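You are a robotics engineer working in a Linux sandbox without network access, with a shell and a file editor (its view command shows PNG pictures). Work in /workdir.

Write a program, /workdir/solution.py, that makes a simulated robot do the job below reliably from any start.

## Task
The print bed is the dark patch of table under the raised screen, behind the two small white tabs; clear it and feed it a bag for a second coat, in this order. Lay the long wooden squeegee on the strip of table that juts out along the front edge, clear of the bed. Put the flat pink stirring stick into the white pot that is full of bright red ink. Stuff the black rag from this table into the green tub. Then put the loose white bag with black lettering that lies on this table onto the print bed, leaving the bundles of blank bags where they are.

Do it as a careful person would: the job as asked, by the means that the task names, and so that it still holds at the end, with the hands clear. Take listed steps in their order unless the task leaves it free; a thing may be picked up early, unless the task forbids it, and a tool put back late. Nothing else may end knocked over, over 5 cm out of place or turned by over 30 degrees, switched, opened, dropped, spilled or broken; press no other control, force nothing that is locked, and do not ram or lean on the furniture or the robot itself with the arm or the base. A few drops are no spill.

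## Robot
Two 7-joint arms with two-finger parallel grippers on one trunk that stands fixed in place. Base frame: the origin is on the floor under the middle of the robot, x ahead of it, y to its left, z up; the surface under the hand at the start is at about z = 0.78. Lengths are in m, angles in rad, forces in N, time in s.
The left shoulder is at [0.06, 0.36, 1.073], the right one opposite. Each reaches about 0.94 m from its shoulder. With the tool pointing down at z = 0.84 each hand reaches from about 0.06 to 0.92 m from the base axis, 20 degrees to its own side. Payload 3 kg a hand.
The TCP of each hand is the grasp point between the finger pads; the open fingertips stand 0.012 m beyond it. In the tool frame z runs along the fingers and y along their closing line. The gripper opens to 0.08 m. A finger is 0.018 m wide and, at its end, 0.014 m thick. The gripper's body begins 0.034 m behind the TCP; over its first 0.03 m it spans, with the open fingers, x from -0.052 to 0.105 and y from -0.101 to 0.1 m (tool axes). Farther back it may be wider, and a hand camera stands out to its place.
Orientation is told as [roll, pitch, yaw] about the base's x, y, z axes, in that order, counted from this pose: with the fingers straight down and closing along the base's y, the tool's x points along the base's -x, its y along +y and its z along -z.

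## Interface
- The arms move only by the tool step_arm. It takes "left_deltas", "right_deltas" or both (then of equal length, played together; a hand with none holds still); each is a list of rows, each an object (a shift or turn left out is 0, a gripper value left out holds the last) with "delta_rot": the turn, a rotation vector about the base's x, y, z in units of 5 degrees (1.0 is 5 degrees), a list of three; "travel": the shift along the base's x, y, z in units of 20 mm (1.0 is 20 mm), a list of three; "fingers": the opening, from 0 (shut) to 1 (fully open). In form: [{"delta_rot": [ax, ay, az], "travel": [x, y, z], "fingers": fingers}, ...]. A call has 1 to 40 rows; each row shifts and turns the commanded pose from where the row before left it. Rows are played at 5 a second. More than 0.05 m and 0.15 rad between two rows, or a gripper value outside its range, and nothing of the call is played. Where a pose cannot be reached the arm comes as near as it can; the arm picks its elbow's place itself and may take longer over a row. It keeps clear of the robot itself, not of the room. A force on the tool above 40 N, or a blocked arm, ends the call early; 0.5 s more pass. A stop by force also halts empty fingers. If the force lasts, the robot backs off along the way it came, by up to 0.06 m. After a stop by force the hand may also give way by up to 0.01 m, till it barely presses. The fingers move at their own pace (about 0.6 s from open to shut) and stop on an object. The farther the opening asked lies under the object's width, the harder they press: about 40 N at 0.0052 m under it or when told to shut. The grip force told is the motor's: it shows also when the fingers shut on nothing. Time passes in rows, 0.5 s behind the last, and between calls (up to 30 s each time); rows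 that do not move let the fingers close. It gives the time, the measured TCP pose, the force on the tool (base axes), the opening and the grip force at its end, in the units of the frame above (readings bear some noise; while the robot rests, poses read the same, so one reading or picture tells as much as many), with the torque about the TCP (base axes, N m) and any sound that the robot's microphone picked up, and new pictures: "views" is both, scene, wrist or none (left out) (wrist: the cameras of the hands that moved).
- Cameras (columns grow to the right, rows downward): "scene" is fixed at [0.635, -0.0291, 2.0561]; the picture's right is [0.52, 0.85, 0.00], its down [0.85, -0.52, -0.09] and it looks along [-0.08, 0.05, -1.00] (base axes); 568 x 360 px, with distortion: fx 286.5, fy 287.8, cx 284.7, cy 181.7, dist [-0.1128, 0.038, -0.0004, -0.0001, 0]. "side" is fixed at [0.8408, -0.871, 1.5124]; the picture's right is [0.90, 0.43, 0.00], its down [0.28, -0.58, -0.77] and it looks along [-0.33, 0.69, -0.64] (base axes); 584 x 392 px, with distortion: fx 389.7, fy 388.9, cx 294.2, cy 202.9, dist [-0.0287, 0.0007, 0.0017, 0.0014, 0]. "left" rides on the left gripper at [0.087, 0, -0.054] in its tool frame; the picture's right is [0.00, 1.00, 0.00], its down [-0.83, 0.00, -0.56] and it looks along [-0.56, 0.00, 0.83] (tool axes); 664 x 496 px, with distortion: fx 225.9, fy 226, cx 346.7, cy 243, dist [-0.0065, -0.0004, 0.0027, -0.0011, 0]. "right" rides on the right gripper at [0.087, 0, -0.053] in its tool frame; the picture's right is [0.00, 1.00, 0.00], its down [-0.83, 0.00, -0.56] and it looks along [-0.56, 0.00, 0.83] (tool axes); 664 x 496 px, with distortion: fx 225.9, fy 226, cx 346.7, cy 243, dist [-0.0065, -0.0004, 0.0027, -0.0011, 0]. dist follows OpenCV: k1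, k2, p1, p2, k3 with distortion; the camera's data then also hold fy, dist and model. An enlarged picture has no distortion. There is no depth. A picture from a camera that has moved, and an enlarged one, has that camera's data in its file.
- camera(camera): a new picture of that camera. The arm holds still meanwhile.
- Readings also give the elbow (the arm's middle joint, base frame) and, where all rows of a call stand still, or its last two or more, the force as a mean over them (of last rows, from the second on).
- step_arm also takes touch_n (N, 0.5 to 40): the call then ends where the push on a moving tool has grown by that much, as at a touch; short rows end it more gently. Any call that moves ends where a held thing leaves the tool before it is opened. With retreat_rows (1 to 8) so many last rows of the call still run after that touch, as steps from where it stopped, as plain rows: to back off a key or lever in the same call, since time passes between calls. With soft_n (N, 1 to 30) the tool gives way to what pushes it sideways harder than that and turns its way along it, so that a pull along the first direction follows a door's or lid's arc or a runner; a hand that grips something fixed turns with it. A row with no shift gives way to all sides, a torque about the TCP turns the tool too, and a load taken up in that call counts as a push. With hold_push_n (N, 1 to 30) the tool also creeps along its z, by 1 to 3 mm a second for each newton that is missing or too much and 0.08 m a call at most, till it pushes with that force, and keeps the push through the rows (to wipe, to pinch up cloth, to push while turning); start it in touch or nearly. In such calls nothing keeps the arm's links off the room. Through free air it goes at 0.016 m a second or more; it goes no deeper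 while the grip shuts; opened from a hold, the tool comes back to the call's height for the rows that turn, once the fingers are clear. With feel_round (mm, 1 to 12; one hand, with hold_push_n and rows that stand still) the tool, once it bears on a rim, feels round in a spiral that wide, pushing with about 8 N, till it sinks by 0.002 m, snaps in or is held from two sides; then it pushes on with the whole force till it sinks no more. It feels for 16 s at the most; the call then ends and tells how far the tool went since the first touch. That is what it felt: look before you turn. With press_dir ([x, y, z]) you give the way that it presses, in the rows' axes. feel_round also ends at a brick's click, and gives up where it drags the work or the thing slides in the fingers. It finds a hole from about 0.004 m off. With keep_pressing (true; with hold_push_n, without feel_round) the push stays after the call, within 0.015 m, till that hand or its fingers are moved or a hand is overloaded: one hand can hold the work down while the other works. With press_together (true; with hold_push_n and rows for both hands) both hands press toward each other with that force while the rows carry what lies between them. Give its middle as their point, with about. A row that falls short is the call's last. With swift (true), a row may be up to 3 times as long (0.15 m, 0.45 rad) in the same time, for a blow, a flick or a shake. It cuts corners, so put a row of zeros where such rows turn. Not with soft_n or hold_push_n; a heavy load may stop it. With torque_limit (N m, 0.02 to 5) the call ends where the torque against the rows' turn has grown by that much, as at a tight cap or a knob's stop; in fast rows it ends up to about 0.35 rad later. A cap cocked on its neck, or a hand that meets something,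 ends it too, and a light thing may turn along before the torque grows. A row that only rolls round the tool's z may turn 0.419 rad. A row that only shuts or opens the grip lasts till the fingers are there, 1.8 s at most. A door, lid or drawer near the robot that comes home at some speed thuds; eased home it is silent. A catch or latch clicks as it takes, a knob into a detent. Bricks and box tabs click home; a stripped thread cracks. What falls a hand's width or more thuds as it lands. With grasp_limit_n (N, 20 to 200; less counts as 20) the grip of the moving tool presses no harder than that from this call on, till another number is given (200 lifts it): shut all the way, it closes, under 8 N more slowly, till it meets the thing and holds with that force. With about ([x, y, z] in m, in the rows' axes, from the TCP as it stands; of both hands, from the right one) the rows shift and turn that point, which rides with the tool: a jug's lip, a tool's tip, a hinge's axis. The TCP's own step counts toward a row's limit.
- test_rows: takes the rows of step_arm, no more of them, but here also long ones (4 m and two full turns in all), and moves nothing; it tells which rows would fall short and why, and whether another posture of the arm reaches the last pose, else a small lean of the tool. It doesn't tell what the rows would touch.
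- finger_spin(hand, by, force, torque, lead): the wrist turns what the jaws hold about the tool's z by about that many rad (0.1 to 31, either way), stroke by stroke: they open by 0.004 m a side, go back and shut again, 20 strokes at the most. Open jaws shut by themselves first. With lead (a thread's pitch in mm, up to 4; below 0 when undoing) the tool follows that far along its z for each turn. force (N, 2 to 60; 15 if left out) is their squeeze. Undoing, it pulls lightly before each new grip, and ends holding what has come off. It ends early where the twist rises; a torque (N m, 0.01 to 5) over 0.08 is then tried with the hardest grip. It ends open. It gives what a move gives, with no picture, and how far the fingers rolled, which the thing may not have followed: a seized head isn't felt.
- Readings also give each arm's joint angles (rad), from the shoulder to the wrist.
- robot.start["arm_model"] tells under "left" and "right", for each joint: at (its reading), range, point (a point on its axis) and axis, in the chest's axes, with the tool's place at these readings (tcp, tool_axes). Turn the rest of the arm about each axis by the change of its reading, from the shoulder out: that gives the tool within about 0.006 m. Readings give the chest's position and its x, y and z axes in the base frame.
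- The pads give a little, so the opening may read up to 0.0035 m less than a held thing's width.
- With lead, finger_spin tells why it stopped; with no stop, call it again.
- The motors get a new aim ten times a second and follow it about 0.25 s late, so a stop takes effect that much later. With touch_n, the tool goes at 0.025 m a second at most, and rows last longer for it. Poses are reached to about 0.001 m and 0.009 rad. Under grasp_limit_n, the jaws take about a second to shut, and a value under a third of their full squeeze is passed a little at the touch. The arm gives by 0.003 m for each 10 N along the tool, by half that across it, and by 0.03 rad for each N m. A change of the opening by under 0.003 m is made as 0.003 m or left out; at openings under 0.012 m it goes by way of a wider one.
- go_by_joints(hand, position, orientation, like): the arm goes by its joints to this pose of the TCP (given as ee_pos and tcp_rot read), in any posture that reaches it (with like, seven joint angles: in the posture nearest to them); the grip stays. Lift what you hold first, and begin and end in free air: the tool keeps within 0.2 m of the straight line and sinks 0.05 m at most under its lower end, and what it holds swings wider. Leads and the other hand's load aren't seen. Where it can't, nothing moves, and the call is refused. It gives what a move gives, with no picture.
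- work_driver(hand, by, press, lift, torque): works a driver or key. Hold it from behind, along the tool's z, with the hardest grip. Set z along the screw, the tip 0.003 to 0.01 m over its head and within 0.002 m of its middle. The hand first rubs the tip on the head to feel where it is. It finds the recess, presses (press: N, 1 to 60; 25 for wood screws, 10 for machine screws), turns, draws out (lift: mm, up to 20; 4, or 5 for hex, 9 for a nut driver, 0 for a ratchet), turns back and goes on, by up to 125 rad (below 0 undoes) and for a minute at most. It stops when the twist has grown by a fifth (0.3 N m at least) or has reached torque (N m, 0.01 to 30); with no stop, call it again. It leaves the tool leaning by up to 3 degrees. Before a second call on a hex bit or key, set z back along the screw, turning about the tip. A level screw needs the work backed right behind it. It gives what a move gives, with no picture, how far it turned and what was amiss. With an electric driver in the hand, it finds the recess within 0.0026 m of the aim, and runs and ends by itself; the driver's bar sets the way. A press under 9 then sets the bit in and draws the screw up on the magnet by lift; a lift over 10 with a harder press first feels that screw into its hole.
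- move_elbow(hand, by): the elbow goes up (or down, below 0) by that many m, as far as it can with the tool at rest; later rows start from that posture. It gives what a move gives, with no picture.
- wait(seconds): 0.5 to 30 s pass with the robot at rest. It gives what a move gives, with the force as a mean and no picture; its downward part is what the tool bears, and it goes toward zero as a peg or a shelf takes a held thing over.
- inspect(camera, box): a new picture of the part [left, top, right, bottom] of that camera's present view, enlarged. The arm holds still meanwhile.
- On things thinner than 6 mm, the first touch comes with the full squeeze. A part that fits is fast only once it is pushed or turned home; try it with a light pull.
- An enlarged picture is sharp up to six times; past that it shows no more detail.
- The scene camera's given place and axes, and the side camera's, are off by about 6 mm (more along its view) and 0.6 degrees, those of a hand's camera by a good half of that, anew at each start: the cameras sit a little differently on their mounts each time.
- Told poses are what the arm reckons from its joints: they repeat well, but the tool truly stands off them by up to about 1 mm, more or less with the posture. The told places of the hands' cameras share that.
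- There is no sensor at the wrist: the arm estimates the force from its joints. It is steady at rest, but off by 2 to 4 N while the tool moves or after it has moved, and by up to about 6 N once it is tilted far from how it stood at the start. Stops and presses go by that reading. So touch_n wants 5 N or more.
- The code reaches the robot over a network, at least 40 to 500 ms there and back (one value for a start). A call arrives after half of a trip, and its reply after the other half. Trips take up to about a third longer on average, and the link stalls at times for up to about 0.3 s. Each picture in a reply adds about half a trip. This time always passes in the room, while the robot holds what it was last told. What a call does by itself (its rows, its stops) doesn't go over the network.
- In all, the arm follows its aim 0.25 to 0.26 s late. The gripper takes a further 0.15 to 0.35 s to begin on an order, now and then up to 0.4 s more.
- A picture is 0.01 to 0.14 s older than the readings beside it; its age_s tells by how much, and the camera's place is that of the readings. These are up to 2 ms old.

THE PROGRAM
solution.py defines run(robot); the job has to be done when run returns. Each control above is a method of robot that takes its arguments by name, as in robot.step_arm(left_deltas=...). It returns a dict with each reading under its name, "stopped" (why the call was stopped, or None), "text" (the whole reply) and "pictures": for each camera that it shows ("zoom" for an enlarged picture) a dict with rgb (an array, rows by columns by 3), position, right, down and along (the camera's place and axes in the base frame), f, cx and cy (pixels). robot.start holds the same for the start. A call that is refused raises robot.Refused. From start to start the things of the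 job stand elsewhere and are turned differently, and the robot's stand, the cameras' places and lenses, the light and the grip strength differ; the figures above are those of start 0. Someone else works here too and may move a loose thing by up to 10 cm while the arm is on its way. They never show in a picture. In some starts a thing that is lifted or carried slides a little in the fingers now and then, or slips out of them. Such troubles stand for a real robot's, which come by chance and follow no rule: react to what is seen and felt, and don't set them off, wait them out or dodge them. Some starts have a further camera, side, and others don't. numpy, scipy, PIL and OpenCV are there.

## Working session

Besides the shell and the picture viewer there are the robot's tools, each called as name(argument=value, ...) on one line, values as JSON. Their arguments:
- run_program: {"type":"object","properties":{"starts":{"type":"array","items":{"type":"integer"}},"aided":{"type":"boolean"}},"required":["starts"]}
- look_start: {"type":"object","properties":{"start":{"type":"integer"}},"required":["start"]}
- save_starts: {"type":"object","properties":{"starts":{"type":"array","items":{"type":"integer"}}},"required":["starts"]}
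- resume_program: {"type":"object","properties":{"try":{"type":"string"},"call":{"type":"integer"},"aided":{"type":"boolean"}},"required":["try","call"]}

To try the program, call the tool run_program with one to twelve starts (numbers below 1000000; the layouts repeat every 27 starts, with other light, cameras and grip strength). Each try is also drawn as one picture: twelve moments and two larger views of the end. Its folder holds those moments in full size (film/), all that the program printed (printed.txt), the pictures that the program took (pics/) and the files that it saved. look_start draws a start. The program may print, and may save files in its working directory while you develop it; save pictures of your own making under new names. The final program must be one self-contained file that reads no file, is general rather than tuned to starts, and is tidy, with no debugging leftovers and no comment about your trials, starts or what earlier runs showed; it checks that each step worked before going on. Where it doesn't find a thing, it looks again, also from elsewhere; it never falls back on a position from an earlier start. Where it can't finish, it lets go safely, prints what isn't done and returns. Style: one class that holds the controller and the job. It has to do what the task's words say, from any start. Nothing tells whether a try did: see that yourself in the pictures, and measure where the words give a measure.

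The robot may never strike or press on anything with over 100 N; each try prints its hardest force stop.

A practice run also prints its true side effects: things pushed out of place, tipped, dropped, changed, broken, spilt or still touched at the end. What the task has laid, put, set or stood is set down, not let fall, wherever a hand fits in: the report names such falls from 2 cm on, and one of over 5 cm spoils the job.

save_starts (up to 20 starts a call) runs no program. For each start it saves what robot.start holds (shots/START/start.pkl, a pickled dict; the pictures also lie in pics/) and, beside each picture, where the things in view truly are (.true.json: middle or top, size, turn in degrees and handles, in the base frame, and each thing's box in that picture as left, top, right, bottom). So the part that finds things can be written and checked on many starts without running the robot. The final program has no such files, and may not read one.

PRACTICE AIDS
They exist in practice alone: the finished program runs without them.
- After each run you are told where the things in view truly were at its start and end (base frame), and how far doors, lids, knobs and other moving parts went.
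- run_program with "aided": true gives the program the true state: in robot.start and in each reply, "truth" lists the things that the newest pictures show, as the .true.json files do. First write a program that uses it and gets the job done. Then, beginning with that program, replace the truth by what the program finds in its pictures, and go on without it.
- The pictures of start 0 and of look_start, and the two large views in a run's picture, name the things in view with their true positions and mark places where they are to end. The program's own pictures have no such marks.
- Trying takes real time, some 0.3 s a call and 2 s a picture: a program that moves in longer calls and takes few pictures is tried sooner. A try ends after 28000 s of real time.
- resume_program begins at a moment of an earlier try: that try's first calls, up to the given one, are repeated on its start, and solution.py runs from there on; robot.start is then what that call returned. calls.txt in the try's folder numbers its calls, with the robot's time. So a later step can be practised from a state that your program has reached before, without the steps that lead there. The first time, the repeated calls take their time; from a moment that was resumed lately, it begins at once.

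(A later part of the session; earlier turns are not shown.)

```bash
cd /workdir && cat dev/src/a_head.py dev/src/b_sight.py
```

```text
"""Clears the print bed of a screen-printing table and feeds it a bag for a second coat.

Things are found by fitting their shapes to the pictures: roughly from afar, then with the hand's
own camera just before the hand acts. Every step is checked in a new picture and repeated if need
be. Poses are 4 x 4 matrices in the base frame; lengths are in m and angles in rad.
"""
from itertools import product

import cv2
import numpy as np
from scipy.spatial.transform import Rotation

PI, DEG = np.pi, np.pi / 180
TABLE_Z = 0.78

# The table in its own frame: origin in the middle of the print bed, x toward the screen.
# Areas are (x from, x to, y from, y to); fixtures add the height to keep above.
BED = (-0.205, 0.205, -0.285, 0.285)
TABS = ((-0.2025, -0.126), (-0.2005, 0.116))
STRIP = (-0.537, -0.297, -1.147, 0.243)
BUNDLE = (-0.19, 0.23, 0.37, 0.95, 0.04)
FIXTURES = (BUNDLE,
            (0.275, 0.50, -0.32, 0.30, 0.75),       # raised screen
            (-0.07, 0.37, -1.15, -0.35, 0.25),      # bottles and tool tin
            (-0.26, -0.07, -0.75, -0.41, 0.12),     # cans and pots
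            (-1.50, 0.50, 1.10, 1.60, 0.50))        # drying rack

# The things: length, width and height, or the radii at rim and foot and the height.
SQUEEGEE = (0.295, 0.024, 0.082)
STICK = (0.17, 0.028, 0.007)
RAG = (0.15, 0.12, 0.02)
BAG = (0.556, 0.392, 0.0)
POT = (0.043, 0.037, 0.095)
TUB = (0.069, 0.052, 0.11)

# The robot.
SIDE = {"left": 1, "right": -1}
SHOULDER = {hand: np.array([0.06, 0.36 * side, 1.073]) for hand, side in SIDE.items()}
UPPER_ARM, FOREARM, WRIST_BACK, WRIST_ASIDE = 0.327, 0.393, 0.207, 0.088
SPAN = (0.26, 0.713)                                # usable distance from shoulder to wrist
YAW_RANGE = 168 * DEG                               # to either side of the hand's middle yaw
DOWN = np.diag([-1.0, 1.0, -1.0, 1.0])
FINGERTIP = 0.012
HAND_POINTS = np.array(
    [(x * half, y, z) for x, y, (half, z) in product(
        (-1, 0, 1), np.linspace(-0.1, 0.1, 7), ((0.022, -0.034), (0.03, -0.07), (0.03, -0.125)))]
    + list(product((0.068, 0.105), (-0.022, 0.022), (-0.034, -0.075)))
    + list(product((-0.052,), (-0.025, 0.025), (-0.05, -0.12))))
FINGER_POINTS = np.array(list(product((-0.009, 0.009), (-0.054, -0.04, 0.04, 0.054), (FINGERTIP,))))
ARM_RADII = np.array([0.05, 0.06, 0.085, 0.07, 0.07])

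DOUBT = 0.25                                        # what a point in sight that does not match costs


class Setback(Exception):
    """A step did not go as planned and has to be begun anew."""


def shift(x=0.0, y=0.0, z=0.0):
    pose = np.eye(4)
    pose[:3, 3] = x, y, z
    return pose


def turn(axis, angle):
    pose = np.eye(4)
    i, j = {"x": (1, 2), "y": (2, 0), "z": (0, 1)}[axis]
    pose[i, i] = pose[j, j] = np.cos(angle)
    pose[j, i], pose[i, j] = np.sin(angle), -np.sin(angle)
    return pose


def frame(x, y, yaw=0.0, z=0.0):
    return shift(x, y, z) @ turn("z", yaw)


def tool(x, y, z, yaw, lean=0.0):
    """A TCP pose whose camera looks along yaw; a positive lean lifts the camera."""
    return frame(x, y, yaw, z) @ turn("y", lean) @ DOWN


def raised(pose, by):
    return shift(z=by) @ pose


def relative(base, pose):
    return np.linalg.inv(base) @ pose


def yaw_of(pose):
    return np.arctan2(pose[..., 1, 0], pose[..., 0, 0])


def wrap(angle):
    return (angle + PI) % (2 * PI) - PI


def gap(a, b):
    """The distance and the angle between two poses."""
    step = relative(a, b)
    return np.linalg.norm(step[:3, 3]), np.arccos(np.clip((np.trace(step) - 2) / 2, -1, 1))


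def carried(poses, points):
    """Points given in the frame of one or many poses, in the base frame."""
    return points @ np.swapaxes(poses[..., :3, :3], -1, -2) + poses[..., None, :3, 3]


def grid(*axes):
    return np.array(list(product(*(np.atleast_1d(axis) for axis in axes))), float)


def spread(half, count):
    return np.linspace(-half, half, count)


def within(area, points, margin=0.0):
    x, y = points[..., 0], points[..., 1]
    return ((x > area[0] + margin) & (x < area[1] - margin)
            & (y > area[2] + margin) & (y < area[3] - margin))


def clearance(points, blocks):
    """Distance from points to the nearest upright block (x, y, yaw, half sides, rounding, top)."""
    x, y, yaw, half_x, half_y, rounding, top = blocks.T
    dx, dy = points[..., 0, None] - x, points[..., 1, None] - y
    along = np.abs(dx * np.cos(yaw) + dy * np.sin(yaw)) - half_x
    across = np.abs(dy * np.cos(yaw) - dx * np.sin(yaw)) - half_y
    aside = (np.hypot(np.maximum(along, 0), np.maximum(across, 0))
             + np.minimum(np.maximum(along, across), 0) - rounding)
    above = points[..., 2, None] - top
    return (np.hypot(np.maximum(aside, 0), np.maximum(above, 0))
            + np.minimum(np.maximum(aside, above), 0)).min(-1)


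def arm_shape(hand, poses):
    """The middles of the balls that cover wrist and forearm, and the shoulder-to-wrist distance."""
    tcp, axis = poses[..., :3, 3], poses[..., :3, 2]
    back = tcp - WRIST_BACK * axis
    inward = SHOULDER[hand] - back + (0, 0, 0.1)
    inward -= (inward * axis).sum(-1, keepdims=True) * axis
    wrist = back + WRIST_ASIDE * inward / np.linalg.norm(inward, axis=-1, keepdims=True)
    line = wrist - SHOULDER[hand]
    span = np.linalg.norm(line, axis=-1, keepdims=True)
    line = line / span
    upward = (0, 0, 1) - line[..., 2:] * line
    upward /= np.linalg.norm(upward, axis=-1, keepdims=True)
    ahead = np.clip((span ** 2 + UPPER_ARM ** 2 - FOREARM ** 2) / (2 * span), -UPPER_ARM, UPPER_ARM)
    elbow = SHOULDER[hand] + ahead * line + np.sqrt(UPPER_ARM ** 2 - ahead ** 2) * upward
    balls = (tcp - 0.15 * axis, back, wrist, 0.75 * wrist + 0.25 * elbow, (wrist + elbow) / 2)
    return np.stack(balls, -2), span[..., 0]


def to_polar(hand, poses):
    """Radius, bearing and height about the shoulder, yaw from the wrist's middle, and tilt."""
    offset, axis = poses[..., :3, 3] - SHOULDER[hand], poses[..., :3, 2]
    bearing = np.arctan2(offset[..., 1], offset[..., 0])
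    tilt = np.cross((0, 0, -1), axis)
    sine = np.linalg.norm(tilt, axis=-1, keepdims=True)
    tilt *= np.arctan2(sine, -axis[..., 2:]) / np.maximum(sine, 1e-9)
    upright = Rotation.from_rotvec(-tilt).as_matrix() @ poses[..., :3, :3] @ DOWN[:3, :3]
    yaw = wrap(yaw_of(upright) - bearing + SIDE[hand] * PI / 4)
    return np.stack([np.hypot(offset[..., 0], offset[..., 1]), bearing, offset[..., 2], yaw,
                     tilt[..., 0], tilt[..., 1]], -1)


def from_polar(hand, polar):
    radius, bearing, height, yaw, tilt_x, tilt_y = polar.T
    zero = np.zeros_like(yaw)
    tilt = Rotation.from_rotvec(np.stack([tilt_x, tilt_y, zero], -1))
    swing = Rotation.from_rotvec(np.stack([zero, zero, yaw + bearing - SIDE[hand] * PI / 4], -1))
    poses = np.tile(np.eye(4), (len(polar), 1, 1))
    poses[:, :3, :3] = (tilt * swing).as_matrix() @ DOWN[:3, :3]
    poses[:, :3, 3] = SHOULDER[hand] + np.stack(
        [radius * np.cos(bearing), radius * np.sin(bearing), height], -1)
    return poses


def sweep(hand, stops, step, swing):
    """The poses of a move through the stops that arcs round the shoulder and spares the wrist."""
    polar = to_polar(hand, np.array(stops))
    path = [polar[:1]]
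    for a, b in zip(polar, polar[1:]):
        d = b - a
        length = np.linalg.norm([d[0], d[1] * max(a[0], b[0]), d[2]])
        angle = np.linalg.norm([d[3] + d[1], d[4], d[5]])
        count = int(np.ceil(max(length / step, angle / swing, 1)))
        path.append(np.linspace(a, b, count + 1)[1:])
    return from_polar(hand, np.vstack(path))


def strain(hand, poses):
    """How near poses come to the limits of the arm: 0 at ease, infinite beyond them."""
    span, yaw = arm_shape(hand, poses)[1], np.abs(to_polar(hand, poses)[..., 3])
    cost = (np.maximum(span - SPAN[1] + 0.025, 0) / 0.025) ** 2
    cost = cost + (np.maximum(SPAN[0] + 0.06 - span, 0) / 0.06) ** 2
    cost = cost + (np.maximum(yaw - YAW_RANGE + 0.6, 0) / 0.6) ** 2
    return np.where((span < SPAN[0]) | (span > SPAN[1]) | (yaw > YAW_RANGE), np.inf, cost)


def drawn_in(hand, pose):
    """The pose, moved toward or away from the shoulder till the arm reaches it with ease."""
    outward = (pose[:3, 3] - SHOULDER[hand]) * (1, 1, 0)
    outward /= np.linalg.norm(outward)
    for _ in range(4):
        span = arm_shape(hand, pose)[1]
        pose = shift(*outward * (np.clip(span, SPAN[0] + 0.02, SPAN[1] - 0.008) - span)) @ pose
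    return pose


def ramp(value, low, high):
    return np.clip((value - low) / (high - low), 0, 1)


def frames(places):
    """The frames on the table of many (x, y, yaw)."""
    poses = np.tile(shift(z=TABLE_Z), (len(places), 1, 1))
    poses[:, :2, 3] = places[:, :2]
    poses[:, 0, 0] = poses[:, 1, 1] = np.cos(places[:, 2])
    poses[:, 1, 0], poses[:, 0, 1] = np.sin(places[:, 2]), -np.sin(places[:, 2])
    return poses


def place_of(pose):
    return np.array([*pose[:2, 3], yaw_of(pose)])


def project(view, points):
    """The pixels of points; those behind the camera fall outside the picture."""
    spots = points.astype(np.float32) @ view["matrix"][:, :3].T + view["matrix"][:, 3]
    return np.clip(spots[..., :2] / np.maximum(spots[..., 2:], 1e-3), -4000, 4000)


def sample(view, cue, points):
    """How well the picture has the colour at these points, and whether they are in sight."""
    pixels = project(view, points).reshape(-1, 2)
    pixels = np.resize(pixels, (-(-len(pixels) // 1000), 1000, 2))
    values = cv2.remap(cv2.merge([view[cue], view["seen"]]), pixels, None, cv2.INTER_LINEAR)
    values = values.reshape(-1, 2)[:points[..., 0].size].reshape(*points.shape[:-1], 2)
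    return values[..., 0], values[..., 1] > 0.9


def make_view(picture, covers=(), correction=np.eye(4)):
    """A picture's projection and its maps of the colours that matter, each from 0 to 1.

    Whatever lies behind the convex point sets in covers counts as not seen.
    """
    lens = np.array([[picture["f"], 0, picture["cx"]],
                     [0, picture.get("fy", picture["f"]), picture["cy"]], [0, 0, 1]])
    rgb = np.asarray(picture["rgb"], np.float32)
    pixels = cv2.undistort(np.dstack([rgb, np.ones_like(rgb[..., 0])]), lens,
                           np.array(picture.get("dist", np.zeros(5)), float))
    camera = np.eye(4)
    camera[:3] = np.array([picture[key] for key in ("right", "down", "along", "position")]).T
    camera = correction @ camera
    view = {"eye": camera[:3, 3], "matrix": np.float32(lens @ np.linalg.inv(camera)[:3]),
            "seen": pixels[..., 3].copy()}
    for cover in covers:
        hull = cv2.convexHull(project(view, cover).astype(np.int32))
        cv2.fillConvexPoly(view["seen"], hull, 0)
        cv2.polylines(view["seen"], [hull], True, 0, 14)
    logs = np.log(cv2.GaussianBlur(pixels[..., :3], (0, 0), 0.7) + 4)
    light, red, blue = logs.mean(-1), logs[..., 0] - logs[..., 1], logs[..., 2] - logs[..., 1]
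    brown = (view["seen"] > 0.9) & (np.abs(red - 0.13) < 0.08) & (np.abs(blue + 0.19) < 0.08)
    light -= np.percentile(light[brown], 30) if brown.sum() > 1000 else np.median(light)
    hue = blue / np.maximum(red, 0.1)
    grey = ramp(np.abs(red), 0.3, 0.18) * ramp(np.abs(blue), 0.4, 0.25)
    view.update(
        light=ramp(light, 0.35, 0.95),
        white=ramp(light, 0.6, 0.95) * grey,
        black=ramp(light, -0.35, -0.7) * grey * ramp(blue - red, -0.25, -0.1),
        rubber=ramp(blue - red, -0.22, -0.08) * grey,
        wood=(ramp(light, 0.1, 0.6) * ramp(light, 1.25, 1.05) * ramp(blue - red, -0.5, -0.36)
              * ramp(blue - red, 0.05, -0.1) * ramp(red, -0.1, 0)),
        pink=ramp(red, 0.2, 0.45) * ramp(hue, 0.17, 0.28) * ramp(light, -0.9, -0.6),
        red=ramp(red, 0.5, 1.0) * ramp(hue, 0.3, 0.22) * ramp(light, -0.8, -0.45),
        green=ramp(red, -0.2, -0.5) * ramp(blue, -0.3, -0.7))
    view["print"] = cv2.morphologyEx(view["white"], cv2.MORPH_BLACKHAT, np.ones((15, 15)))
    return view


def hand_covers(pose, opening):
    """The parts of a hand that are in its own camera's way."""
    body = grid((-0.05, 0.022), spread(0.2, 2), -0.034)
    fingers = [np.vstack([grid(spread(0.011, 2), opening / 2 + np.array([0, 0.015]), (-0.01, 0.013)),
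                          grid(spread(0.016, 2), opening / 2 + np.array([0.01, 0.05]), -0.034)])
               * (1, side, 1) for side in (-1, 1)]
    return [carried(pose, part) for part in (body, *fingers)]


def arm_covers(hand, pose, elbow):
    """Hulls round the links of an arm."""
    joints = [SHOULDER[hand] - (0, 0, 0.3), SHOULDER[hand], elbow, arm_shape(hand, pose)[0][2]]
    ball = 0.06 * np.vstack([np.eye(3), -np.eye(3), grid(*[spread(0.6, 2)] * 3)])
    return ([np.vstack([a + ball, b + ball]) for a, b in zip(joints, joints[1:])]
            + [np.vstack([joints[-1] + ball, carried(pose, np.vstack([HAND_POINTS, FINGER_POINTS]))])])


def outline(corners, height, count=64):
    """Points spaced evenly round an anticlockwise polygon, and their outward normals."""
    corners = np.array(corners, float)
    edges = np.roll(corners, -1, 0) - corners
    lengths = np.linalg.norm(edges, axis=1)
    along = (np.arange(count) + 0.5) / count * lengths.sum()
    index = np.searchsorted(lengths.cumsum(), along)
    way = edges[index] / lengths[index, None]
    points = corners[index] + way * (along - lengths.cumsum()[index] + lengths[index])[:, None]
    return np.c_[points, np.full(count, height)], np.c_[way[:, 1], -way[:, 0], np.zeros(count)]


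def rectangle(length, width, y=0.0):
    return np.array([(1, -1), (1, 1), (-1, 1), (-1, -1)]) * (length / 2, width / 2) + (0, y)


def circle(radius, count=24):
    angles = np.arange(count) * 2 * PI / count
    return radius * np.c_[np.cos(angles), np.sin(angles)]


def shape(cue, corners, top, margin, turns, least, foot=None, marks=()):
    """How a thing looks: of that colour within its outline, and not so beyond it.

    The outline lies at the height top and, where its wall is seen, at foot (scale, height).
    The thing looks the same after turns; it counts as found from the score least on.
    Marks are (colour, weight, points) that also belong to it.
    """
    points, normals = outline(corners, top)
    feet = None if foot is None else points * (foot[0], foot[0], 0) + (0, 0, foot[1])
    return dict(cue=cue, points=points, normals=normals, feet=feet, margin=margin, turns=turns,
                least=least, marks=marks)


STICK_HALF = [(-STICK[0] / 2, -0.009), (0.025, -0.009), (STICK[0] / 2, -STICK[1] / 2)]
SHAPES = {
    "squeegee": shape("wood", rectangle(*SQUEEGEE[:2]), 0.075, 0.007, PI, 0.3, foot=(1, 0.04)),
    "lying squeegee": shape(
        "wood", rectangle(SQUEEGEE[0], 0.047, 0.0175), 0.02, 0.008, 2 * PI, 0.3,
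        marks=[("rubber", 0.25, grid(spread(0.13, 12), (-0.034, -0.024), 0.012))]),
    "stick": shape("pink", STICK_HALF + [(x, -y) for x, y in STICK_HALF[::-1]], 0.005, 0.005,
                   2 * PI, 0.3),
    "rag": shape("black", rectangle(0.135, 0.115), 0.008, 0.03, PI, 0.3),
    "pot": shape("red", circle(POT[0] - 0.004), POT[2], 0.012, 0, 0.3),
    "tub": shape("green", circle(TUB[0]), TUB[2], 0.012, 0, 0.3, foot=(TUB[1] / TUB[0], 0)),
    "bag": shape(
        "white", rectangle(*BAG[:2]), 0.002, 0.014, 2 * PI, 0.2,
        marks=[("print", 0.4, grid((-0.036, -0.022, -0.008), spread(0.15, 16), 0.002)),
               ("print", 0.1, grid(-0.209, spread(0.03, 5), 0.002))]),
}


def likeness(view, look, poses, lay=None):
    """How well a shape in each of the poses matches the view, and how much of it is in sight."""
    def colour(cue, points):
        return sample(view, cue, points if lay is None else lay(points))

    edge = carried(poses, look["points"])
    normals = look["normals"] @ np.swapaxes(poses[:, :3, :3], 1, 2)
    if look["feet"] is not None:
        feet = carried(poses, look["feet"])
        wall = np.cross(np.cross(edge - feet, normals), edge - feet)
        edge = np.where(((view["eye"] - edge) * wall).sum(-1, keepdims=True) > 0, feet, edge)
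    score, sight = 0.0, 0.0
    for margin in look["margin"] * np.array([0.35, 1.0]):
        inside, seen_inside = colour(look["cue"], edge - margin * normals)
        outside, seen_outside = colour(look["cue"], edge + margin * normals)
        seen = seen_inside & seen_outside
        score += (seen * (inside - outside - DOUBT)).mean(-1) / 2
        sight += seen.mean(-1) / 2
    for cue, weight, points in look["marks"]:
        value, seen = colour(cue, carried(poses, points))
        score += weight * (seen * (value - DOUBT)).mean(-1)
    return score, sight


def search(score, seeds, steps, tries=4):
    """The parameters that score highest, sought in ever finer steps round the best seeds."""
    values = np.concatenate([score(part) for part in np.array_split(seeds, len(seeds) // 4000 + 1)])
    offsets = grid(*(spread(step, 5) if step else 0 for step in steps))
    results = []
    for _ in range(tries):
        best = seeds[np.argmax(values)]
        values[(np.abs(seeds - best) <= 2.5 * np.array(steps)).all(1)] = -np.inf
        for scale in 0.55 ** np.arange(6):
            trials = best + scale * offsets
            scores = score(trials)
            best = trials[np.argmax(scores)]
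        results.append((scores.max(), best))
    return max(results, key=lambda result: result[0])


def find_shape(view, look, spots, allowed, near=None, lay=None):
    """The (quality, frame) of a shape's best match round spots; near is where it was last."""
    size = np.linalg.norm(look["points"][:, :2], axis=1).max()
    step = 1.6 * look["margin"]
    swing = 1.3 * step / size if look["turns"] else 0

    def score(places):
        poses = frames(places)
        value = likeness(view, look, poses, lay)[0] - ~allowed(poses[:, :3, 3])
        if near is not None:
            value -= 0.2 * np.minimum(np.linalg.norm(places[:, :2] - near[:2, 3], axis=1), 0.1)
        return value

    spots = spots(step)
    probe = np.r_[circle(0.7 * step, 4), circle(0.04, 8)]
    probe = np.c_[probe, np.full(len(probe), look["points"][0, 2])]
    value, seen = sample(view, look["cue"], spots[:, None] + probe)
    spots = spots[allowed(spots) & ((value * seen).max(1) > 0.4)]
    if not len(spots):
        return 0.0, None
    yaws = np.arange(0, look["turns"], swing) if swing else [0.0]
    seeds = np.c_[np.repeat(spots[:, :2], len(yaws), 0), np.tile(yaws, len(spots))]
    pose = frames(search(score, seeds, (step, step, swing))[1][None])
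    value, sight = likeness(view, look, pose, lay)
    return (value[0] + DOUBT * sight[0]) / max(sight[0], 0.4), pose[0]


def table_look():
    """The borders between light and dark on the table: its edges, the white paper and the tabs."""
    tab = np.array([(0, -0.02), (0, 0.02), (-0.037, 0.02), (-0.052, 0.012), (-0.052, -0.012),
                    (-0.037, -0.02)])
    parts = [outline(tab + corner, 0, 20) for corner in TABS]
    for a, b in (((-0.54, -1.155), (-0.54, -0.4)), ((0.368, -1.155), (-0.54, -1.155)),
                 ((0.368, -0.4), (0.368, -1.155)), ((0.25, 0.525), (0.36, 0.525)),
                 ((-0.41, 1.0), (-0.41, 0.525))):
        count = int(np.linalg.norm(np.subtract(a, b)) / 0.05) + 2
        parts.append([part[:count] for part in outline([a, b], 0, 2 * count)])
    points, normals = map(np.vstack, zip(*parts))
    return dict(cue="light", points=points, normals=normals, feet=None, margin=0.014, marks=())


def guess_table(views):
    """The (quality, frame) of the table, by its light and dark parts as seen from high above."""
    def area(x0, x1, y0, y1):
        return grid(np.arange(x0, x1, 0.06), np.arange(y0, y1, 0.06), 0)

    light = np.vstack([area(-0.38, 0.35, 0.56, 1.0), area(-0.16, 0.21, 0.4, 0.55),
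                       area(-0.69, -0.56, -1.1, -0.45), area(0.4, 0.53, -1.1, -0.5)])
    dark = np.vstack([area(-0.51, 0.58, -0.24, 0.2), area(-0.51, -0.3, -1.12, -0.5),
                      area(-0.27, 0.35, -1.12, -1.0), area(0.28, 0.35, 0.26, 0.5)])

    def score(places):
        total = 0.0
        for view, (sign, points) in product(views, ((1, light), (-1, dark))):
            value, seen = sample(view, "light", carried(frames(places), points))
            total += sign * (seen * (value - 0.5)).mean(-1) / len(views)
        return total

    seeds = grid(np.arange(0.3, 1.2, 0.06), np.arange(-0.8, 0.8, 0.06), np.arange(-1.3, 1.3, 0.1))
    quality, place = search(score, seeds, (0.06, 0.06, 0.1))
    return quality, frames(place[None])[0]


def fit_table(views, guess, reach):
    """The (quality, frame) of the table's borders within reach of a guess."""
    look, start = table_look(), place_of(guess)

    def score(places):
        return (sum(likeness(view, look, frames(places))[0] for view in views)
                - 0.02 * np.abs(places[:, 2] - start[2]) / reach)

    steps = np.arange(-reach, reach + 0.001, 0.012)
    pose = frames(search(score, start + grid(steps, steps, steps), (0.012, 0.012, 0.012))[1][None])
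    value, sight = np.sum([likeness(view, look, pose) for view in views], 0)[:, 0]
    return (value + DOUBT * sight) / max(sight, 0.3), pose[0]
```

```bash
cd /workdir && cat dev/src/c_motion.py
```

```text
class PrintBedJob:
    """The controller of the two arms and the job that it does."""

    def __init__(self, robot):
        self.robot = robot
        self.reading = dict(robot.start)
        self.table = None
        self.at = {}            # the frame of each thing that rests on the table
        self.upright = True     # whether the squeegee stands on its blade
        self.holding = {}       # for each hand that holds a thing, that thing's points

    # ------------------------------------------------------------------ moving

    def call(self, control, **arguments):
        try:
            reply = getattr(self.robot, control)(**arguments)
        except self.robot.Refused as refusal:
            raise Setback(f"{control} was refused: {refusal}")
        self.reading.update(reply)
        return reply

    def pose(self, hand):
        pose = shift(*self.reading[hand + "_ee_pos"])
        pose[:3, :3] = Rotation.from_euler("xyz", self.reading[hand + "_tcp_rot"]).as_matrix()
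        return pose @ DOWN

    def width(self, hand):
        return self.reading[hand + "_width"]

    @staticmethod
    def rows(poses):
        travel = np.diff(poses[:, :3, 3], axis=0) / 0.02
        turns = poses[1:, :3, :3] @ np.swapaxes(poses[:-1, :3, :3], 1, 2)
        turns = Rotation.from_matrix(turns).as_rotvec() / (5 * DEG)
        return [{"travel": t.tolist(), "delta_rot": r.tolist()} for t, r in zip(travel, turns)]

    def play(self, hand, stops, step, swing, opening=None, **options):
        """Moves through the stops; tells whether the move ran to its end."""
        rows = self.rows(sweep(hand, [self.pose(hand), *stops], step, swing))
        if opening is not None:
            rows[0]["fingers"] = opening / 0.08
        for part in np.array_split(rows, -(-len(rows) // 40)):
            if self.call("step_arm", **{hand + "_deltas": list(part)}, **options)["stopped"]:
                return False
        return True

    def move(self, hand, *stops, step=0.045, opening=None, **options):
        if hand in self.holding:
            step = min(step, 0.03)
        ended = self.play(hand, stops, step, min(0.14, 5 * step), opening, **options)
        distance, angle = gap(self.pose(hand), stops[-1])
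        if not ended or distance > 0.012 or angle > 0.08:
            raise Setback(f"the {hand} hand did not get where it was to go")

    def feel(self, hand, goal, force=6.0):
        """Goes slowly toward goal till the hand meets something; tells how far short it ends."""
        for _ in range(4):
            before = self.pose(hand)
            if self.play(hand, [goal], 0.003, 0.03, touch_n=force):
                break
            if gap(before, self.pose(hand))[0] < 0.002:
                break
        return gap(self.pose(hand), goal)[0]

    def fingers(self, hand, *openings):
        rows = [{"fingers": float(opening) / 0.08} for opening in openings]
        self.call("step_arm", **{hand + "_deltas": rows})
        return self.width(hand)

    def blocks(self, skip=()):
        """What the hands must keep clear of, but for the things named in skip."""
        blocks = [(*shoulder[:2], 0, 0, 0, 0.1, 1.15) for shoulder in SHOULDER.values()]
        for x0, x1, y0, y1, height in FIXTURES if self.table is not None else ():
            middle = self.table @ ((x0 + x1) / 2, (y0 + y1) / 2, height, 1)
            blocks.append((*middle[:2], yaw_of(self.table), (x1 - x0) / 2, (y1 - y0) / 2, 0,
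                           middle[2]))
        length, thickness, height = SQUEEGEE
        if not self.upright:
            thickness, height = height, thickness
        sizes = {"squeegee": (length / 2, thickness / 2, 0, height),
                 "stick": (STICK[0] / 2, STICK[1] / 2, 0, STICK[2]),
                 "rag": (RAG[0] / 2, RAG[1] / 2, 0, RAG[2]),
                 "pot": (0, 0, POT[0], POT[2]),
                 "stick in pot": (0.03, 0, 0.02, 0.15),
                 "tub": (0, 0, TUB[0], TUB[2])}
        for name, (half_x, half_y, rounding, height) in sizes.items():
            if name in self.at and name not in skip:
                pose = self.at[name]
                blocks.append((*pose[:2, 3], yaw_of(pose), half_x, half_y, rounding,
                               TABLE_Z + height))
        return np.array(blocks)

    def room(self, hand, poses, load=None, skip=()):
        """The least distance of arm, hand and load from all else, for each of the poses.

        Fingers and load may touch the table and the things named in skip.
        """
        blocks = self.blocks()
        body = carried(poses, HAND_POINTS)
        balls = arm_shape(hand, poses)[0]
        ends = FINGER_POINTS if load is None else np.vstack([FINGER_POINTS, load])
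        return np.min([clearance(body, blocks).min(-1),
                       body[..., 2].min(-1) - TABLE_Z,
                       (clearance(balls, blocks[len(SHOULDER):]) - ARM_RADII).min(-1),
                       (balls[..., 2] - TABLE_Z - ARM_RADII).min(-1),
                       clearance(carried(poses, ends), self.blocks(skip)).min(-1)], 0)

    def route(self, hand, start, goal, load=None, detours=0):
        """The lowest free way from start to goal, as (cost, stops), or None."""
        needed = min(0.025, self.room(hand, np.array([start, goal]), load).min() - 0.002)
        a, b = to_polar(hand, np.array([start, goal]))
        offsets = np.random.default_rng(0).normal(size=(detours, 6)) * (0.1, 0.25, 0, 0.6, 0, 0)
        middles = from_polar(hand, (a + b) / 2 + np.vstack([np.zeros(6), offsets]))
        ways = [[]] + [[drawn_in(hand, middle)] for middle in middles]
        for height in (0.95, 1.0, 1.05, 1.1, 1.2):
            ways.append([drawn_in(hand, raised(pose, max(height - pose[2, 3], 0)))
                         for pose in (start, middles[0], goal)])
        best = None
        for way in ways:
            poses = sweep(hand, [start, *way, goal], 0.03, 0.15)
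            rise = poses[:, 2, 3].max() - max(start[2, 3], goal[2, 3])
            cost = 0.015 * len(poses) + 4 * rise
            if best and cost >= best[0]:
                continue
            span = arm_shape(hand, poses)[1]
            if (span.min() > min(SPAN[0], span[0]) - 0.01
                    and span.max() < max(SPAN[1], span[0]) + 0.002
                    and np.abs(to_polar(hand, poses[1:])[:, 3]).max() < YAW_RANGE + 0.1
                    and self.room(hand, poses, load).min() >= needed):
                best = cost, [*way, goal]
        return best

    def rehearse(self, hand, stops):
        """Asks the robot whether the arm can follow the stops from where it is."""
        poses = sweep(hand, [self.pose(hand), *stops], 0.08, 0.3)
        if len(poses) > 41:
            poses = sweep(hand, [self.pose(hand), *stops], 0.2, 0.7)
        try:
            reply = self.call("test_rows", **{hand + "_deltas": self.rows(poses)[:40]})
        except Setback:
            return True
        return "fall short" not in reply["text"]

    def travel(self, hand, goal, opening=None, detours=0):
        way = self.route(hand, self.pose(hand), goal, self.holding.get(hand), detours)
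        if way is None:
            raise Setback(f"there is no free way for the {hand} hand")
        self.move(hand, *way[1], opening=opening)

    @staticmethod
    def rest_pose(hand):
        return tool(0.27, 0.6 * SIDE[hand], 1.24, -0.45 * SIDE[hand])

    def park(self, *hands):
        """Takes the hands (both if none is named) aside, to where they overlook the table."""
        for hand in hands or SIDE:
            if gap(self.pose(hand), self.rest_pose(hand))[0] < 0.02:
                continue
            if self.table is None:
                self.move(hand, raised(self.pose(hand), 0.05), self.rest_pose(hand))
            else:
                self.travel(hand, self.rest_pose(hand), opening=0.08)

    def make_way_for(self, hand):
        self.park(*(other for other in SIDE if other != hand))

    def take(self, hand, name, points, least, most):
        """Shuts the fingers on a thing and notes its points in the tool's frame."""
        width = self.fingers(hand, 0)
        if not least < width < most:
            self.fingers(hand, 0.08)
            raise Setback(f"the fingers did not get hold of the {name}")
        in_hand = relative(self.pose(hand), self.at.pop(name))
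        self.holding[hand] = carried(in_hand, points)
        return in_hand

    def check_hold(self, hand, name, least):
        if self.width(hand) < least:
            del self.holding[hand]
            raise Setback(f"the {name} slipped out of the fingers")

    def let_go(self):
        """Sets down what a hand still holds, on the nearest free spot, and lifts both hands."""
        for hand, load in list(self.holding.items()):
            pose = self.pose(hand)
            spots = carried(self.table, grid(spread(0.2, 9), spread(0.24, 9), 0))
            lowest = carried(pose, np.vstack([load, FINGER_POINTS, HAND_POINTS]))[:, 2].min()
            poses = np.array([shift(*(spot - (*pose[:2, 3], lowest - 0.03))) @ pose
                              for spot in [(*pose[:2, 3], TABLE_Z), *spots]])
            cost = np.linalg.norm(poses[:, :2, 3] - pose[:2, 3], axis=1) + 0.1 * strain(hand, poses)
            cost += 10 * np.maximum(0.02 - self.room(hand, poses, load), 0)
            cost[0] += 0 if within(BED, relative(self.table, pose)[:3, 3]) else 1
            try:
                self.travel(hand, poses[np.argmin(cost)])
            finally:
                self.feel(hand, raised(self.pose(hand), -0.08))
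                self.move(hand, raised(self.pose(hand), 0.002))
                self.fingers(hand, *np.linspace(self.width(hand), 0.08, 5)[1:])
                del self.holding[hand]
        for hand in SIDE:
            pose = self.pose(hand)
            if pose[2, 3] < 1.0:
                back = pose @ shift(z=-0.05)
                self.play(hand, [back, drawn_in(hand, raised(back, 0.08))], 0.02, 0.1)
        self.park()
```

```bash
cd /workdir && cat dev/src/e_job.py
```

```text
    # ------------------------------------------------------------------ taking things

    def choose(self, options, points, lift, detours=0):
        """The best of the (cost, hand, thing, grasp, release) options that the arm can carry out."""
        ranked = []
        resting = dict(self.at)
        for cost, hand, name, grasp, release in sorted(options, key=lambda option: option[0])[:24]:
            load = carried(relative(grasp, self.at.pop(name)), points)
            carry = self.route(hand, raised(grasp, lift), release, load, detours)
            self.at = dict(resting)
            if carry:
                ranked.append((cost + carry[0], hand, grasp, release, carry[1]))
        for _, hand, grasp, release, carry in sorted(ranked, key=lambda option: option[0])[:12]:
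            self.make_way_for(hand)
            way = self.route(hand, self.pose(hand), self.lookout(hand, grasp))
            if way and self.rehearse(hand, [*way[1], grasp, raised(grasp, lift), *carry]):
                return hand, grasp, release
        return None

    @staticmethod
    def lookout(hand, grasp):
        return drawn_in(hand, raised(grasp, 0.16))

    def approach(self, name, plan, opening, hover):
        """Brings a hand to just above a thing, planning anew whenever it is seen elsewhere."""
        for _ in range(5):
            chosen = plan()
            if chosen is None:
                raise Setback(f"no arm can take the {name} from where it lies")
            hand, grasp, release = chosen
            planned, upright = self.at[name], self.upright
            hold = relative(planned, grasp)
            self.travel(hand, self.lookout(hand, grasp), opening=opening)
            self.look_at(hand, name)
            distance, angle = gap(planned, self.at[name])
            if distance > 0.025 or angle > 0.15 or upright != self.upright:
                continue
            seen = self.at[name]
            if np.isinf(strain(hand, seen @ hold)):
                continue
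            self.move(hand, raised(seen @ hold, hover))
            self.look_at(hand, name)
            distance, angle = gap(seen, self.at[name])
            if distance < 0.012 and angle < 0.08 and upright == self.upright:
                return hand, self.at[name] @ hold, release
            self.move(hand, self.lookout(hand, grasp))
        raise Setback(f"the {name} is not seen in the same place twice")

    def grasp_options(self, name, holds):
        """The (cost, hand, grasp) that are in reach and free, of (cost, hold) in a thing's frame."""
        costs = np.array([cost for cost, _ in holds])
        grasps = self.at[name] @ np.array([hold for _, hold in holds])
        options = []
        for hand in SIDE:
            room = self.room(hand, grasps, skip=[name])
            total = costs + 0.5 * strain(hand, grasps) + 20 * np.maximum(0.012 - room, 0)
            options += [(total[i], hand, grasps[i])
                        for i in np.flatnonzero(np.isfinite(total) & (room > 0.003))]
        return sorted(options, key=lambda option: option[0])

    # ------------------------------------------------------------------ the squeegee

    def squeegee_points(self, upright):
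        length, thickness, height = SQUEEGEE
        along = spread(length / 2, 11)
        if upright:
            return np.vstack([grid(along, 0, 0), grid(along, spread(thickness / 2, 2), height)])
        return grid(along, spread(height / 2, 3), (0, thickness))

    def squeegee_is_laid(self):
        outline = carried(relative(self.table, self.at["squeegee"]), self.squeegee_points(False))
        return not self.upright and within(STRIP, outline, -0.003).all()

    def squeegee_holds(self):
        """Across the handle; when it lies, one finger rests on the blade, against the wood."""
        holds = []
        for yaw, lean, along in product((0, PI), (0, 12, 24), (0, -0.025, 0.025)):
            if self.upright:
                hold = tool(along, 0, SQUEEGEE[2] - 0.016, yaw, lean * DEG)
            else:
                hold = shift(along, 0.008, 0.021) @ turn("x", -3 * DEG) @ tool(0, 0, 0, yaw, lean * DEG)
            holds.append((0.012 * lean + 14 * abs(along), hold))
        return holds

    def strip_places(self):
        """(cost, pose) for the squeegee on free parts of the strip; one that stands is tipped."""
        places = []
        blocks, middle = self.blocks(["squeegee"]), (STRIP[0] + STRIP[1]) / 2
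        ends = STRIP[2] + SQUEEGEE[0] / 2 + 0.03, STRIP[3] - SQUEEGEE[0] / 2 - 0.03
        for across, along, yaw in product(spread(0.045, 3), np.arange(*ends, 0.04), spread(PI / 2, 2)):
            place = self.table @ frame(middle + across, along, yaw)
            room = clearance(carried(place, self.squeegee_points(False)), blocks).min()
            if room < 0.02:
                continue
            cost = 3 * abs(across) + 8 * max(0.06 - room, 0)
            if self.upright:
                tipped = place @ shift(y=-0.028) @ turn("x", -35 * DEG)
                places += [(cost, tipped), (cost, tipped @ turn("z", PI))]
            else:
                places.append((cost, place))
        return places

    def relay_places(self, hand):
        """(cost, pose) for the squeegee on the bed, within easy reach of the other hand."""
        other = next(other for other in SIDE if other != hand)
        blocks, places = self.blocks(["squeegee"]), []
        for x, y, yaw in grid((-0.2, -0.14, -0.08), spread(0.2, 9), np.arange(0, 2 * PI, PI / 6)):
            place = self.table @ frame(x, y, yaw)
            distance = np.linalg.norm((place[:3, 3] - SHOULDER[other])[:2])
            room = clearance(carried(place, self.squeegee_points(False)), blocks).min()
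            if distance < 0.75 and room > 0.02:
                places.append((4 * max(distance - 0.65, 0) + 8 * max(0.06 - room, 0), place))
        return places

    def plan_squeegee(self):
        """Straight to the strip if one arm can do that, else nearer to the other arm."""
        grasps = self.grasp_options("squeegee", self.squeegee_holds())
        points, strip = self.squeegee_points(self.upright), self.strip_places()
        for relay in (False, True):
            options = []
            for hand in SIDE:
                places = self.relay_places(hand) if relay else strip
                for cost, _, grasp in [g for g in grasps if g[1] == hand][:6] if places else ():
                    releases = np.array([place for _, place in places])
                    releases = raised(releases @ relative(self.at["squeegee"], grasp), 0.03)
                    resting = self.at.pop("squeegee")
                    room = self.room(hand, raised(releases, -0.03))
                    self.at["squeegee"] = resting
                    moved = to_polar(hand, releases) - to_polar(hand, grasp)
                    total = (cost + np.array([cost for cost, _ in places])
                             + 0.5 * np.maximum(strain(hand, releases),
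                                                strain(hand, raised(releases, -0.03)))
                             + 0.5 * np.linalg.norm(releases[:, :3, 3] - grasp[:3, 3], axis=1)
                             + 0.08 * np.abs(moved[:, 3] + moved[:, 1]))
                    total[room < 0.01] = np.inf
                    options += [(total[i], hand, "squeegee", grasp, releases[i])
                                for i in np.argsort(total)[:16:2] if np.isfinite(total[i])]
            chosen = self.choose(options, points, 0.035, detours=30)
            if chosen:
                return chosen
        return None

    def lay_squeegee(self):
        if "squeegee" not in self.at:
            self.seek("squeegee")
        if self.squeegee_is_laid():
            return True
        hand, grasp, release = self.approach("squeegee", self.plan_squeegee, 0.08, 0.055)
        upright = self.upright
        self.move(hand, raised(grasp, 0.035 if upright else 0.025))
        if upright:
            if self.feel(hand, grasp) > 0.006:
                raise Setback("the fingers met something beside the squeegee")
        elif not 0.004 < self.feel(hand, raised(grasp, -0.008)) < 0.012:
            raise Setback("the finger did not come down on the squeegee's blade")
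        widths = (0.016, 0.03) if upright else (0.05, 0.07)
        in_hand = self.take(hand, "squeegee", self.squeegee_points(upright), *widths)
        self.move(hand, raised(self.pose(hand), 0.035), step=0.012)
        self.check_hold(hand, "squeegee", widths[0])
        self.travel(hand, release, detours=30)
        self.check_hold(hand, "squeegee", widths[0])
        self.feel(hand, raised(release, -0.045))
        self.check_hold(hand, "squeegee", widths[0])
        self.move(hand, raised(self.pose(hand), 0.001))
        left = self.pose(hand) @ in_hand
        self.fingers(hand, *np.linspace(self.width(hand), 0.08, 8)[1:], 0.08, 0.08)
        del self.holding[hand]
        tipped = left[2, 2] < 0.9
        if tipped:
            side = left[:2, 2] / np.linalg.norm(left[:2, 2])
            self.at["squeegee"] = frame(*(left[:2, 3] + 0.025 * side), np.arctan2(-side[0], side[1]),
                                        TABLE_Z)
        else:
            self.at["squeegee"] = frame(*left[:2, 3], yaw_of(left), TABLE_Z)
        self.upright = upright and not tipped
        back = self.pose(hand) @ shift(z=-0.05)
        self.move(hand, back, drawn_in(hand, raised(back, 0.12)), step=0.02)
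        self.look_at(hand, "squeegee")
        return self.squeegee_is_laid()

    # ------------------------------------------------------------------ the stick

    @staticmethod
    def stick_points():
        return grid(spread(STICK[0] / 2, 6), spread(STICK[1] / 2, 2), STICK[2] / 2)

    def dipped(self, bearing, end):
        """The stick's pose aslant in the pot with that end on the bottom."""
        tip = frame(*self.at["pot"][:2, 3], bearing, TABLE_Z) @ shift(0.016, 0, 0.005)
        return (tip @ turn("y", 68 * DEG) @ shift(-STICK[0] / 2, 0, -STICK[2] / 2)
                @ turn("z", 0 if end > 0 else PI))

    @staticmethod
    def above_pot(dipped_tool, bearing):
        """From the tool's pose with the stick dipped, that with its tip over the pot's middle."""
        return shift(-0.016 * np.cos(bearing), -0.016 * np.sin(bearing), POT[2] + 0.02) @ dipped_tool

    def dip_options(self, hand, in_hand):
        """(cost, bearing, the tool's pose above the pot) for the ways to dip a stick so held."""
        end = 1 if relative(in_hand, np.eye(4))[0, 3] < 0 else -1
        bearings = np.arange(0, 2 * PI, PI / 12)
        low = np.array([self.dipped(bearing, end) @ np.linalg.inv(in_hand) for bearing in bearings])
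        high = np.array([self.above_pot(pose, bearing) for pose, bearing in zip(low, bearings)])
        room = self.room(hand, low, skip=["stick"])
        cost = 0.5 * np.max([strain(hand, poses) for poses in (low, high, low @ shift(z=-0.06))], 0)
        cost += 10 * np.maximum(0.03 - room, 0)
        cost += 0.1 * (1 - np.cos(bearings - yaw_of(self.table)))
        outward = self.at["pot"][:2, 3] - SHOULDER[hand][:2]
        cost += 0.2 * (1 - np.cos(bearings - np.arctan2(outward[1], outward[0])))
        return [(cost[i], bearings[i], high[i]) for i in np.argsort(cost)
                if np.isfinite(cost[i]) and room[i] > 0.008]

    def plan_stick(self):
        """The fingers take one end and slant toward the other, so the stick can be stood on end."""
        holds = []
        for end, (yaw, lean) in product((0, PI), [(PI, lean) for lean in (0, 10, 20, 25, 30, 35)]
                                        + [(0, lean) for lean in (0, -8, -16)]):
            height = FINGERTIP * np.cos(lean * DEG) + 0.009 * abs(np.sin(lean * DEG)) + 0.001
            holds.append((0.02 * abs(30 - abs(lean)),
                          turn("z", end) @ tool(0.017 - STICK[0] / 2, 0, height, yaw, lean * DEG)))
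        options = []
        for cost, hand, grasp in self.grasp_options("stick", holds):
            options += [(cost + more, hand, "stick", grasp, above) for more, _, above
                        in self.dip_options(hand, relative(grasp, self.at["stick"]))[:6:2]]
        return self.choose(options, self.stick_points(), 0.06)

    def pot_stick(self):
        if "stick" not in self.at:
            if self.stick_stands_in_pot():
                return True
            self.seek("stick")
        hand, grasp, _ = self.approach("stick", self.plan_stick, 0.055, 0.05)
        self.move(hand, raised(grasp, 0.015))
        if self.feel(hand, raised(grasp, -0.008)) > 0.013:
            raise Setback("the fingers met something beside the stick")
        self.move(hand, raised(self.pose(hand), 0.0007))
        in_hand = self.take(hand, "stick", self.stick_points(), 0.012, 0.034)
        self.move(hand, raised(self.pose(hand), 0.06), step=0.02)
        for _ in range(4):
            self.check_hold(hand, "stick", 0.008)
            for _, bearing, above in self.dip_options(hand, in_hand)[:8]:
                way = self.route(hand, self.pose(hand), above, self.holding[hand])
                if way and self.rehearse(hand, [*way[1], raised(above, -POT[2] - 0.02)]):
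                    break
            else:
                raise Setback("the stick cannot be brought to the pot")
            self.move(hand, *way[1])
            self.check_hold(hand, "stick", 0.008)
            pot = self.at["pot"]
            in_hand = self.look_past_stick(hand, in_hand)
            self.holding[hand] = carried(in_hand, self.stick_points())
            if gap(pot, self.at["pot"])[0] < 0.02:
                break
            self.move(hand, drawn_in(hand, raised(self.pose(hand), 0.03)))
        else:
            raise Setback("the pot is not seen in the same place twice")
        end = 1 if relative(in_hand, np.eye(4))[0, 3] < 0 else -1
        low = self.dipped(bearing, end) @ np.linalg.inv(in_hand)
        self.move(hand, self.above_pot(low, bearing))
        short = self.feel(hand, raised(low, -0.008), force=5.0)
        self.check_hold(hand, "stick", 0.008)
        if short > 0.04:
            self.move(hand, self.above_pot(low, bearing))
            raise Setback("the stick did not go into the pot")
        self.fingers(hand, *np.linspace(self.width(hand), 0.06, 4)[1:], 0.06)
        del self.holding[hand]
        self.move(hand, self.pose(hand) @ shift(z=-0.06), step=0.02)
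        return self.stick_stands_in_pot(hand)

    # ------------------------------------------------------------------ the rag

    @staticmethod
    def rag_points():
        return grid(spread(0.06, 3), spread(0.06, 3), -0.055)

    def stuff_options(self, hand):
        """(cost, pose) with the fingers in the tub's mouth, as deep as the hand lets them."""
        x, y = self.at["tub"][:2, 3]
        choices = grid(np.arange(0, 2 * PI, PI / 12), np.arange(0, 41, 8) * DEG)
        poses = np.array([tool(x, y, TABLE_Z + TUB[2], yaw, lean) for yaw, lean in choices])
        body = carried(poses, HAND_POINTS)
        over_rim = np.hypot(body[..., 0] - x, body[..., 1] - y) < TUB[0] + 0.035
        depth = np.where(over_rim, body[..., 2], np.inf).min(1) - TABLE_Z - TUB[2] - 0.007
        poses[:, 2, 3] -= depth
        room = self.room(hand, poses, skip=["tub"])
        cost = 0.5 * np.maximum(strain(hand, poses), strain(hand, raised(poses, 0.12))) - 25 * depth
        cost += 0.05 * np.abs(to_polar(hand, poses)[:, 3])
        return [(cost[i], poses[i]) for i in np.argsort(cost)
                if np.isfinite(cost[i]) and room[i] > 0.004]

    def plan_rag(self):
        """The rag is pinched up in its middle, best so that its long side is gathered."""
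        holds = [(0.3 * abs(np.cos(yaw)) + 0.01 * abs(lean) + 10 * np.hypot(x, y),
                  tool(x, y, FINGERTIP + 0.004, yaw, lean * DEG))
                 for yaw, lean, (x, y) in product(np.arange(0, 2 * PI, PI / 4), (0, 15, 28),
                                                  grid(spread(0.025, 3), spread(0.02, 3)))]
        stuffing = {hand: self.stuff_options(hand) for hand in SIDE}
        options = [(cost + more, hand, "rag", grasp, raised(pose, 0.12))
                   for cost, hand, grasp in self.grasp_options("rag", holds)
                   for more, pose in stuffing[hand][:3]]
        return self.choose(options, self.rag_points(), 0.12)

    def over_tub(self, hand):
        """Brings the hand above the tub as it now stands; gives the pose inside it."""
        for _ in range(4):
            for _, inside in self.stuff_options(hand)[:8]:
                way = self.route(hand, self.pose(hand), raised(inside, 0.12), self.holding.get(hand))
                if way and self.rehearse(hand, [*way[1], inside]):
                    break
            else:
                raise Setback("the hand cannot be brought to the tub")
            self.move(hand, *way[1])
            tub = self.at["tub"]
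            self.look_at(hand, "tub")
            if gap(tub, self.at["tub"])[0] < 0.02:
                inside = shift(*(self.at["tub"] - tub)[:3, 3]) @ inside
                self.move(hand, raised(inside, 0.09))
                return inside
        raise Setback("the tub is not seen in the same place twice")

    def stuff_rag(self):
        if "rag" not in self.at:
            self.seek("rag")
        hand, grasp, _ = self.approach("rag", self.plan_rag, 0.08, 0.07)
        self.move(hand, raised(grasp, 0.025))
        self.feel(hand, raised(grasp, -0.01))
        self.fingers(hand, 0)
        self.take(hand, "rag", self.rag_points(), 0.0008, 0.03)
        self.move(hand, drawn_in(hand, raised(self.pose(hand), 0.12)), step=0.02)
        self.check_hold(hand, "rag", 0.0008)
        inside = self.over_tub(hand)
        self.check_hold(hand, "rag", 0.0008)
        self.feel(hand, inside, force=8.0)
        self.fingers(hand, 0.03, 0.05, 0.05)
        del self.holding[hand]
        self.move(hand, raised(self.pose(hand), 0.05), step=0.015)
        return self.rag_lies_in_tub(hand)

    # ------------------------------------------------------------------ the bag

    def bag_course(self):
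        """Poses that take the bag to the bed, handle first, like a towed cart."""
        x, y, yaw = *relative(self.table, self.at["bag"])[:2, 3], yaw_of(relative(self.table, self.at["bag"]))
        goal = PI / 2 if np.sin(yaw) > 0 else -PI / 2
        pivot = 0.13
        start = np.array([x + pivot * np.cos(yaw), y + pivot * np.sin(yaw), yaw])
        end = np.array([0, pivot * np.sin(goal), yaw + wrap(goal - yaw)])
        stops = [start, end]
        if np.hypot(x, y) > 0.25:
            line = yaw + wrap(np.arctan2(start[1] - end[1], start[0] - end[0]) - yaw)
            aim = np.clip(line, end[2] - 0.1, end[2] + 0.1)
            stops.insert(1, np.array([*start[:2], aim]))
        course = [start]
        for a, b in zip(stops, stops[1:]):
            count = int(np.linalg.norm((b - a) * (1, 1, 0.4)) / 0.015) + 1
            course += list(np.linspace(a, b, count + 1)[1:])
        return np.array([self.table @ frame(*stop) @ shift(-pivot) for stop in course])

    def plan_stroke(self):
        """The hand and the fingertips' way that take the bag farthest along its course."""
        course = self.bag_course()
        front = -BAG[0] / 2
        spots = [(0.0, front + 0.018, 0.0, 0.0)] if self.bag_rests_on_bundle() else []
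        spots += [(0.02 + 0.6 * abs(y), front + 0.035, y, 0.0) for y in spread(0.13, 5)]
        spots += [(0.14, front + 0.075, y, PI / 2) for y in (-0.16, -0.1, 0.1, 0.16)]
        strokes = []
        for (cost, x, y, yaw), half_turn in product(spots, (0, PI)):
            poses = course @ tool(x, y, FINGERTIP + 0.001, yaw + half_turn)
            tips = carried(relative(self.table, poses[0]), FINGER_POINTS)
            if within(BUNDLE, tips, -0.004 if cost == 0 else -0.06).any():
                continue
            for hand in SIDE:
                tension = strain(hand, poses)
                free = np.isfinite(tension) & (self.room(hand, poses) > 0.003)
                count = len(free) if free.all() else np.argmin(free)
                if count > 1:
                    gain = 0.015 * count + 0.05 * free.all()
                    strokes.append((cost + 0.02 * tension[:count].max() - gain, hand, poses[:count]))
        for _, hand, poses in sorted(strokes, key=lambda stroke: stroke[0])[:10]:
            self.make_way_for(hand)
            way = self.route(hand, self.pose(hand), self.lookout(hand, poses[0]))
            if way and self.rehearse(hand, [*way[1], poses[0], *poses[1::4], poses[-1]]):
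                return hand, poses[0], poses
        return None

    def bag_rests_on_bundle(self):
        front = relative(self.table, self.at["bag"]) @ shift(0.1 - BAG[0] / 2)
        return within(BUNDLE, front[:3, 3], -0.03)

    def bag_offset(self):
        place = relative(self.table, self.at["bag"])
        return np.linalg.norm(place[:2, 3]), abs(wrap(2 * yaw_of(place) - PI)) / 2

    def feed_bag(self):
        """Draws the bag onto the bed under two fingertips, off the print, so that it stays flat."""
        if "bag" not in self.at:
            self.seek("bag")
        for _ in range(8):
            distance, angle = self.bag_offset()
            if distance < 0.01 and angle < 2 * DEG:
                return True
            hand, press, stroke = self.approach("bag", self.plan_stroke, 0.08, 0.16)
            self.move(hand, raised(press, 0.04))
            if self.feel(hand, raised(press, -0.008)) > 0.02:
                raise Setback("the fingertips did not come down on the bag")
            start = self.pose(hand)
            errors = np.linspace(1, 0, len(stroke))[:, None] * (start - stroke[0])[:3, 3]
            stops = [shift(*error[:2], start[2, 3] - pose[2, 3]) @ pose
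                     for pose, error in zip(stroke, errors)]
            self.play(hand, stops[1:], 0.02, 0.08, hold_push_n=4)
            self.at["bag"] = self.pose(hand) @ relative(start, self.at["bag"])
            self.at["bag"] = frame(*self.at["bag"][:2, 3], yaw_of(self.at["bag"]), TABLE_Z)
            self.move(hand, raised(self.pose(hand), 0.04), step=0.02)
            self.move(hand, self.lookout(hand, self.pose(hand)))
            self.look_at(hand, "bag")
        distance, angle = self.bag_offset()
        return distance < 0.025 and angle < 5 * DEG

    # ------------------------------------------------------------------ the job

    def persist(self, what, step):
        """Tries a step till it is seen to be done."""
        for _ in range(6):
            try:
                if step():
                    return True
            except Setback as setback:
                print(f"{what}: {setback}")
                try:
                    self.let_go()
                except Setback as second:
                    print(f"{what}: {second}")
                self.forget()
        return False

    def forget(self):
        pass

    def work(self):
        steps = [("finding the things", self.take_stock),
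                 ("laying the squeegee on the front strip", self.lay_squeegee),
                 ("putting the stick into the red ink", self.pot_stick),
                 ("stuffing the rag into the green tub", self.stuff_rag),
                 ("putting the bag onto the print bed", self.feed_bag)]
        while steps and self.persist(*steps[0]):
            print("Done:", steps.pop(0)[0])
        try:
            self.let_go()
        except Setback as setback:
            print(f"taking the hands clear: {setback}")
        for what, _ in steps:
            print("Not done:", what)


def run(robot):
    PrintBedJob(robot).work()
```

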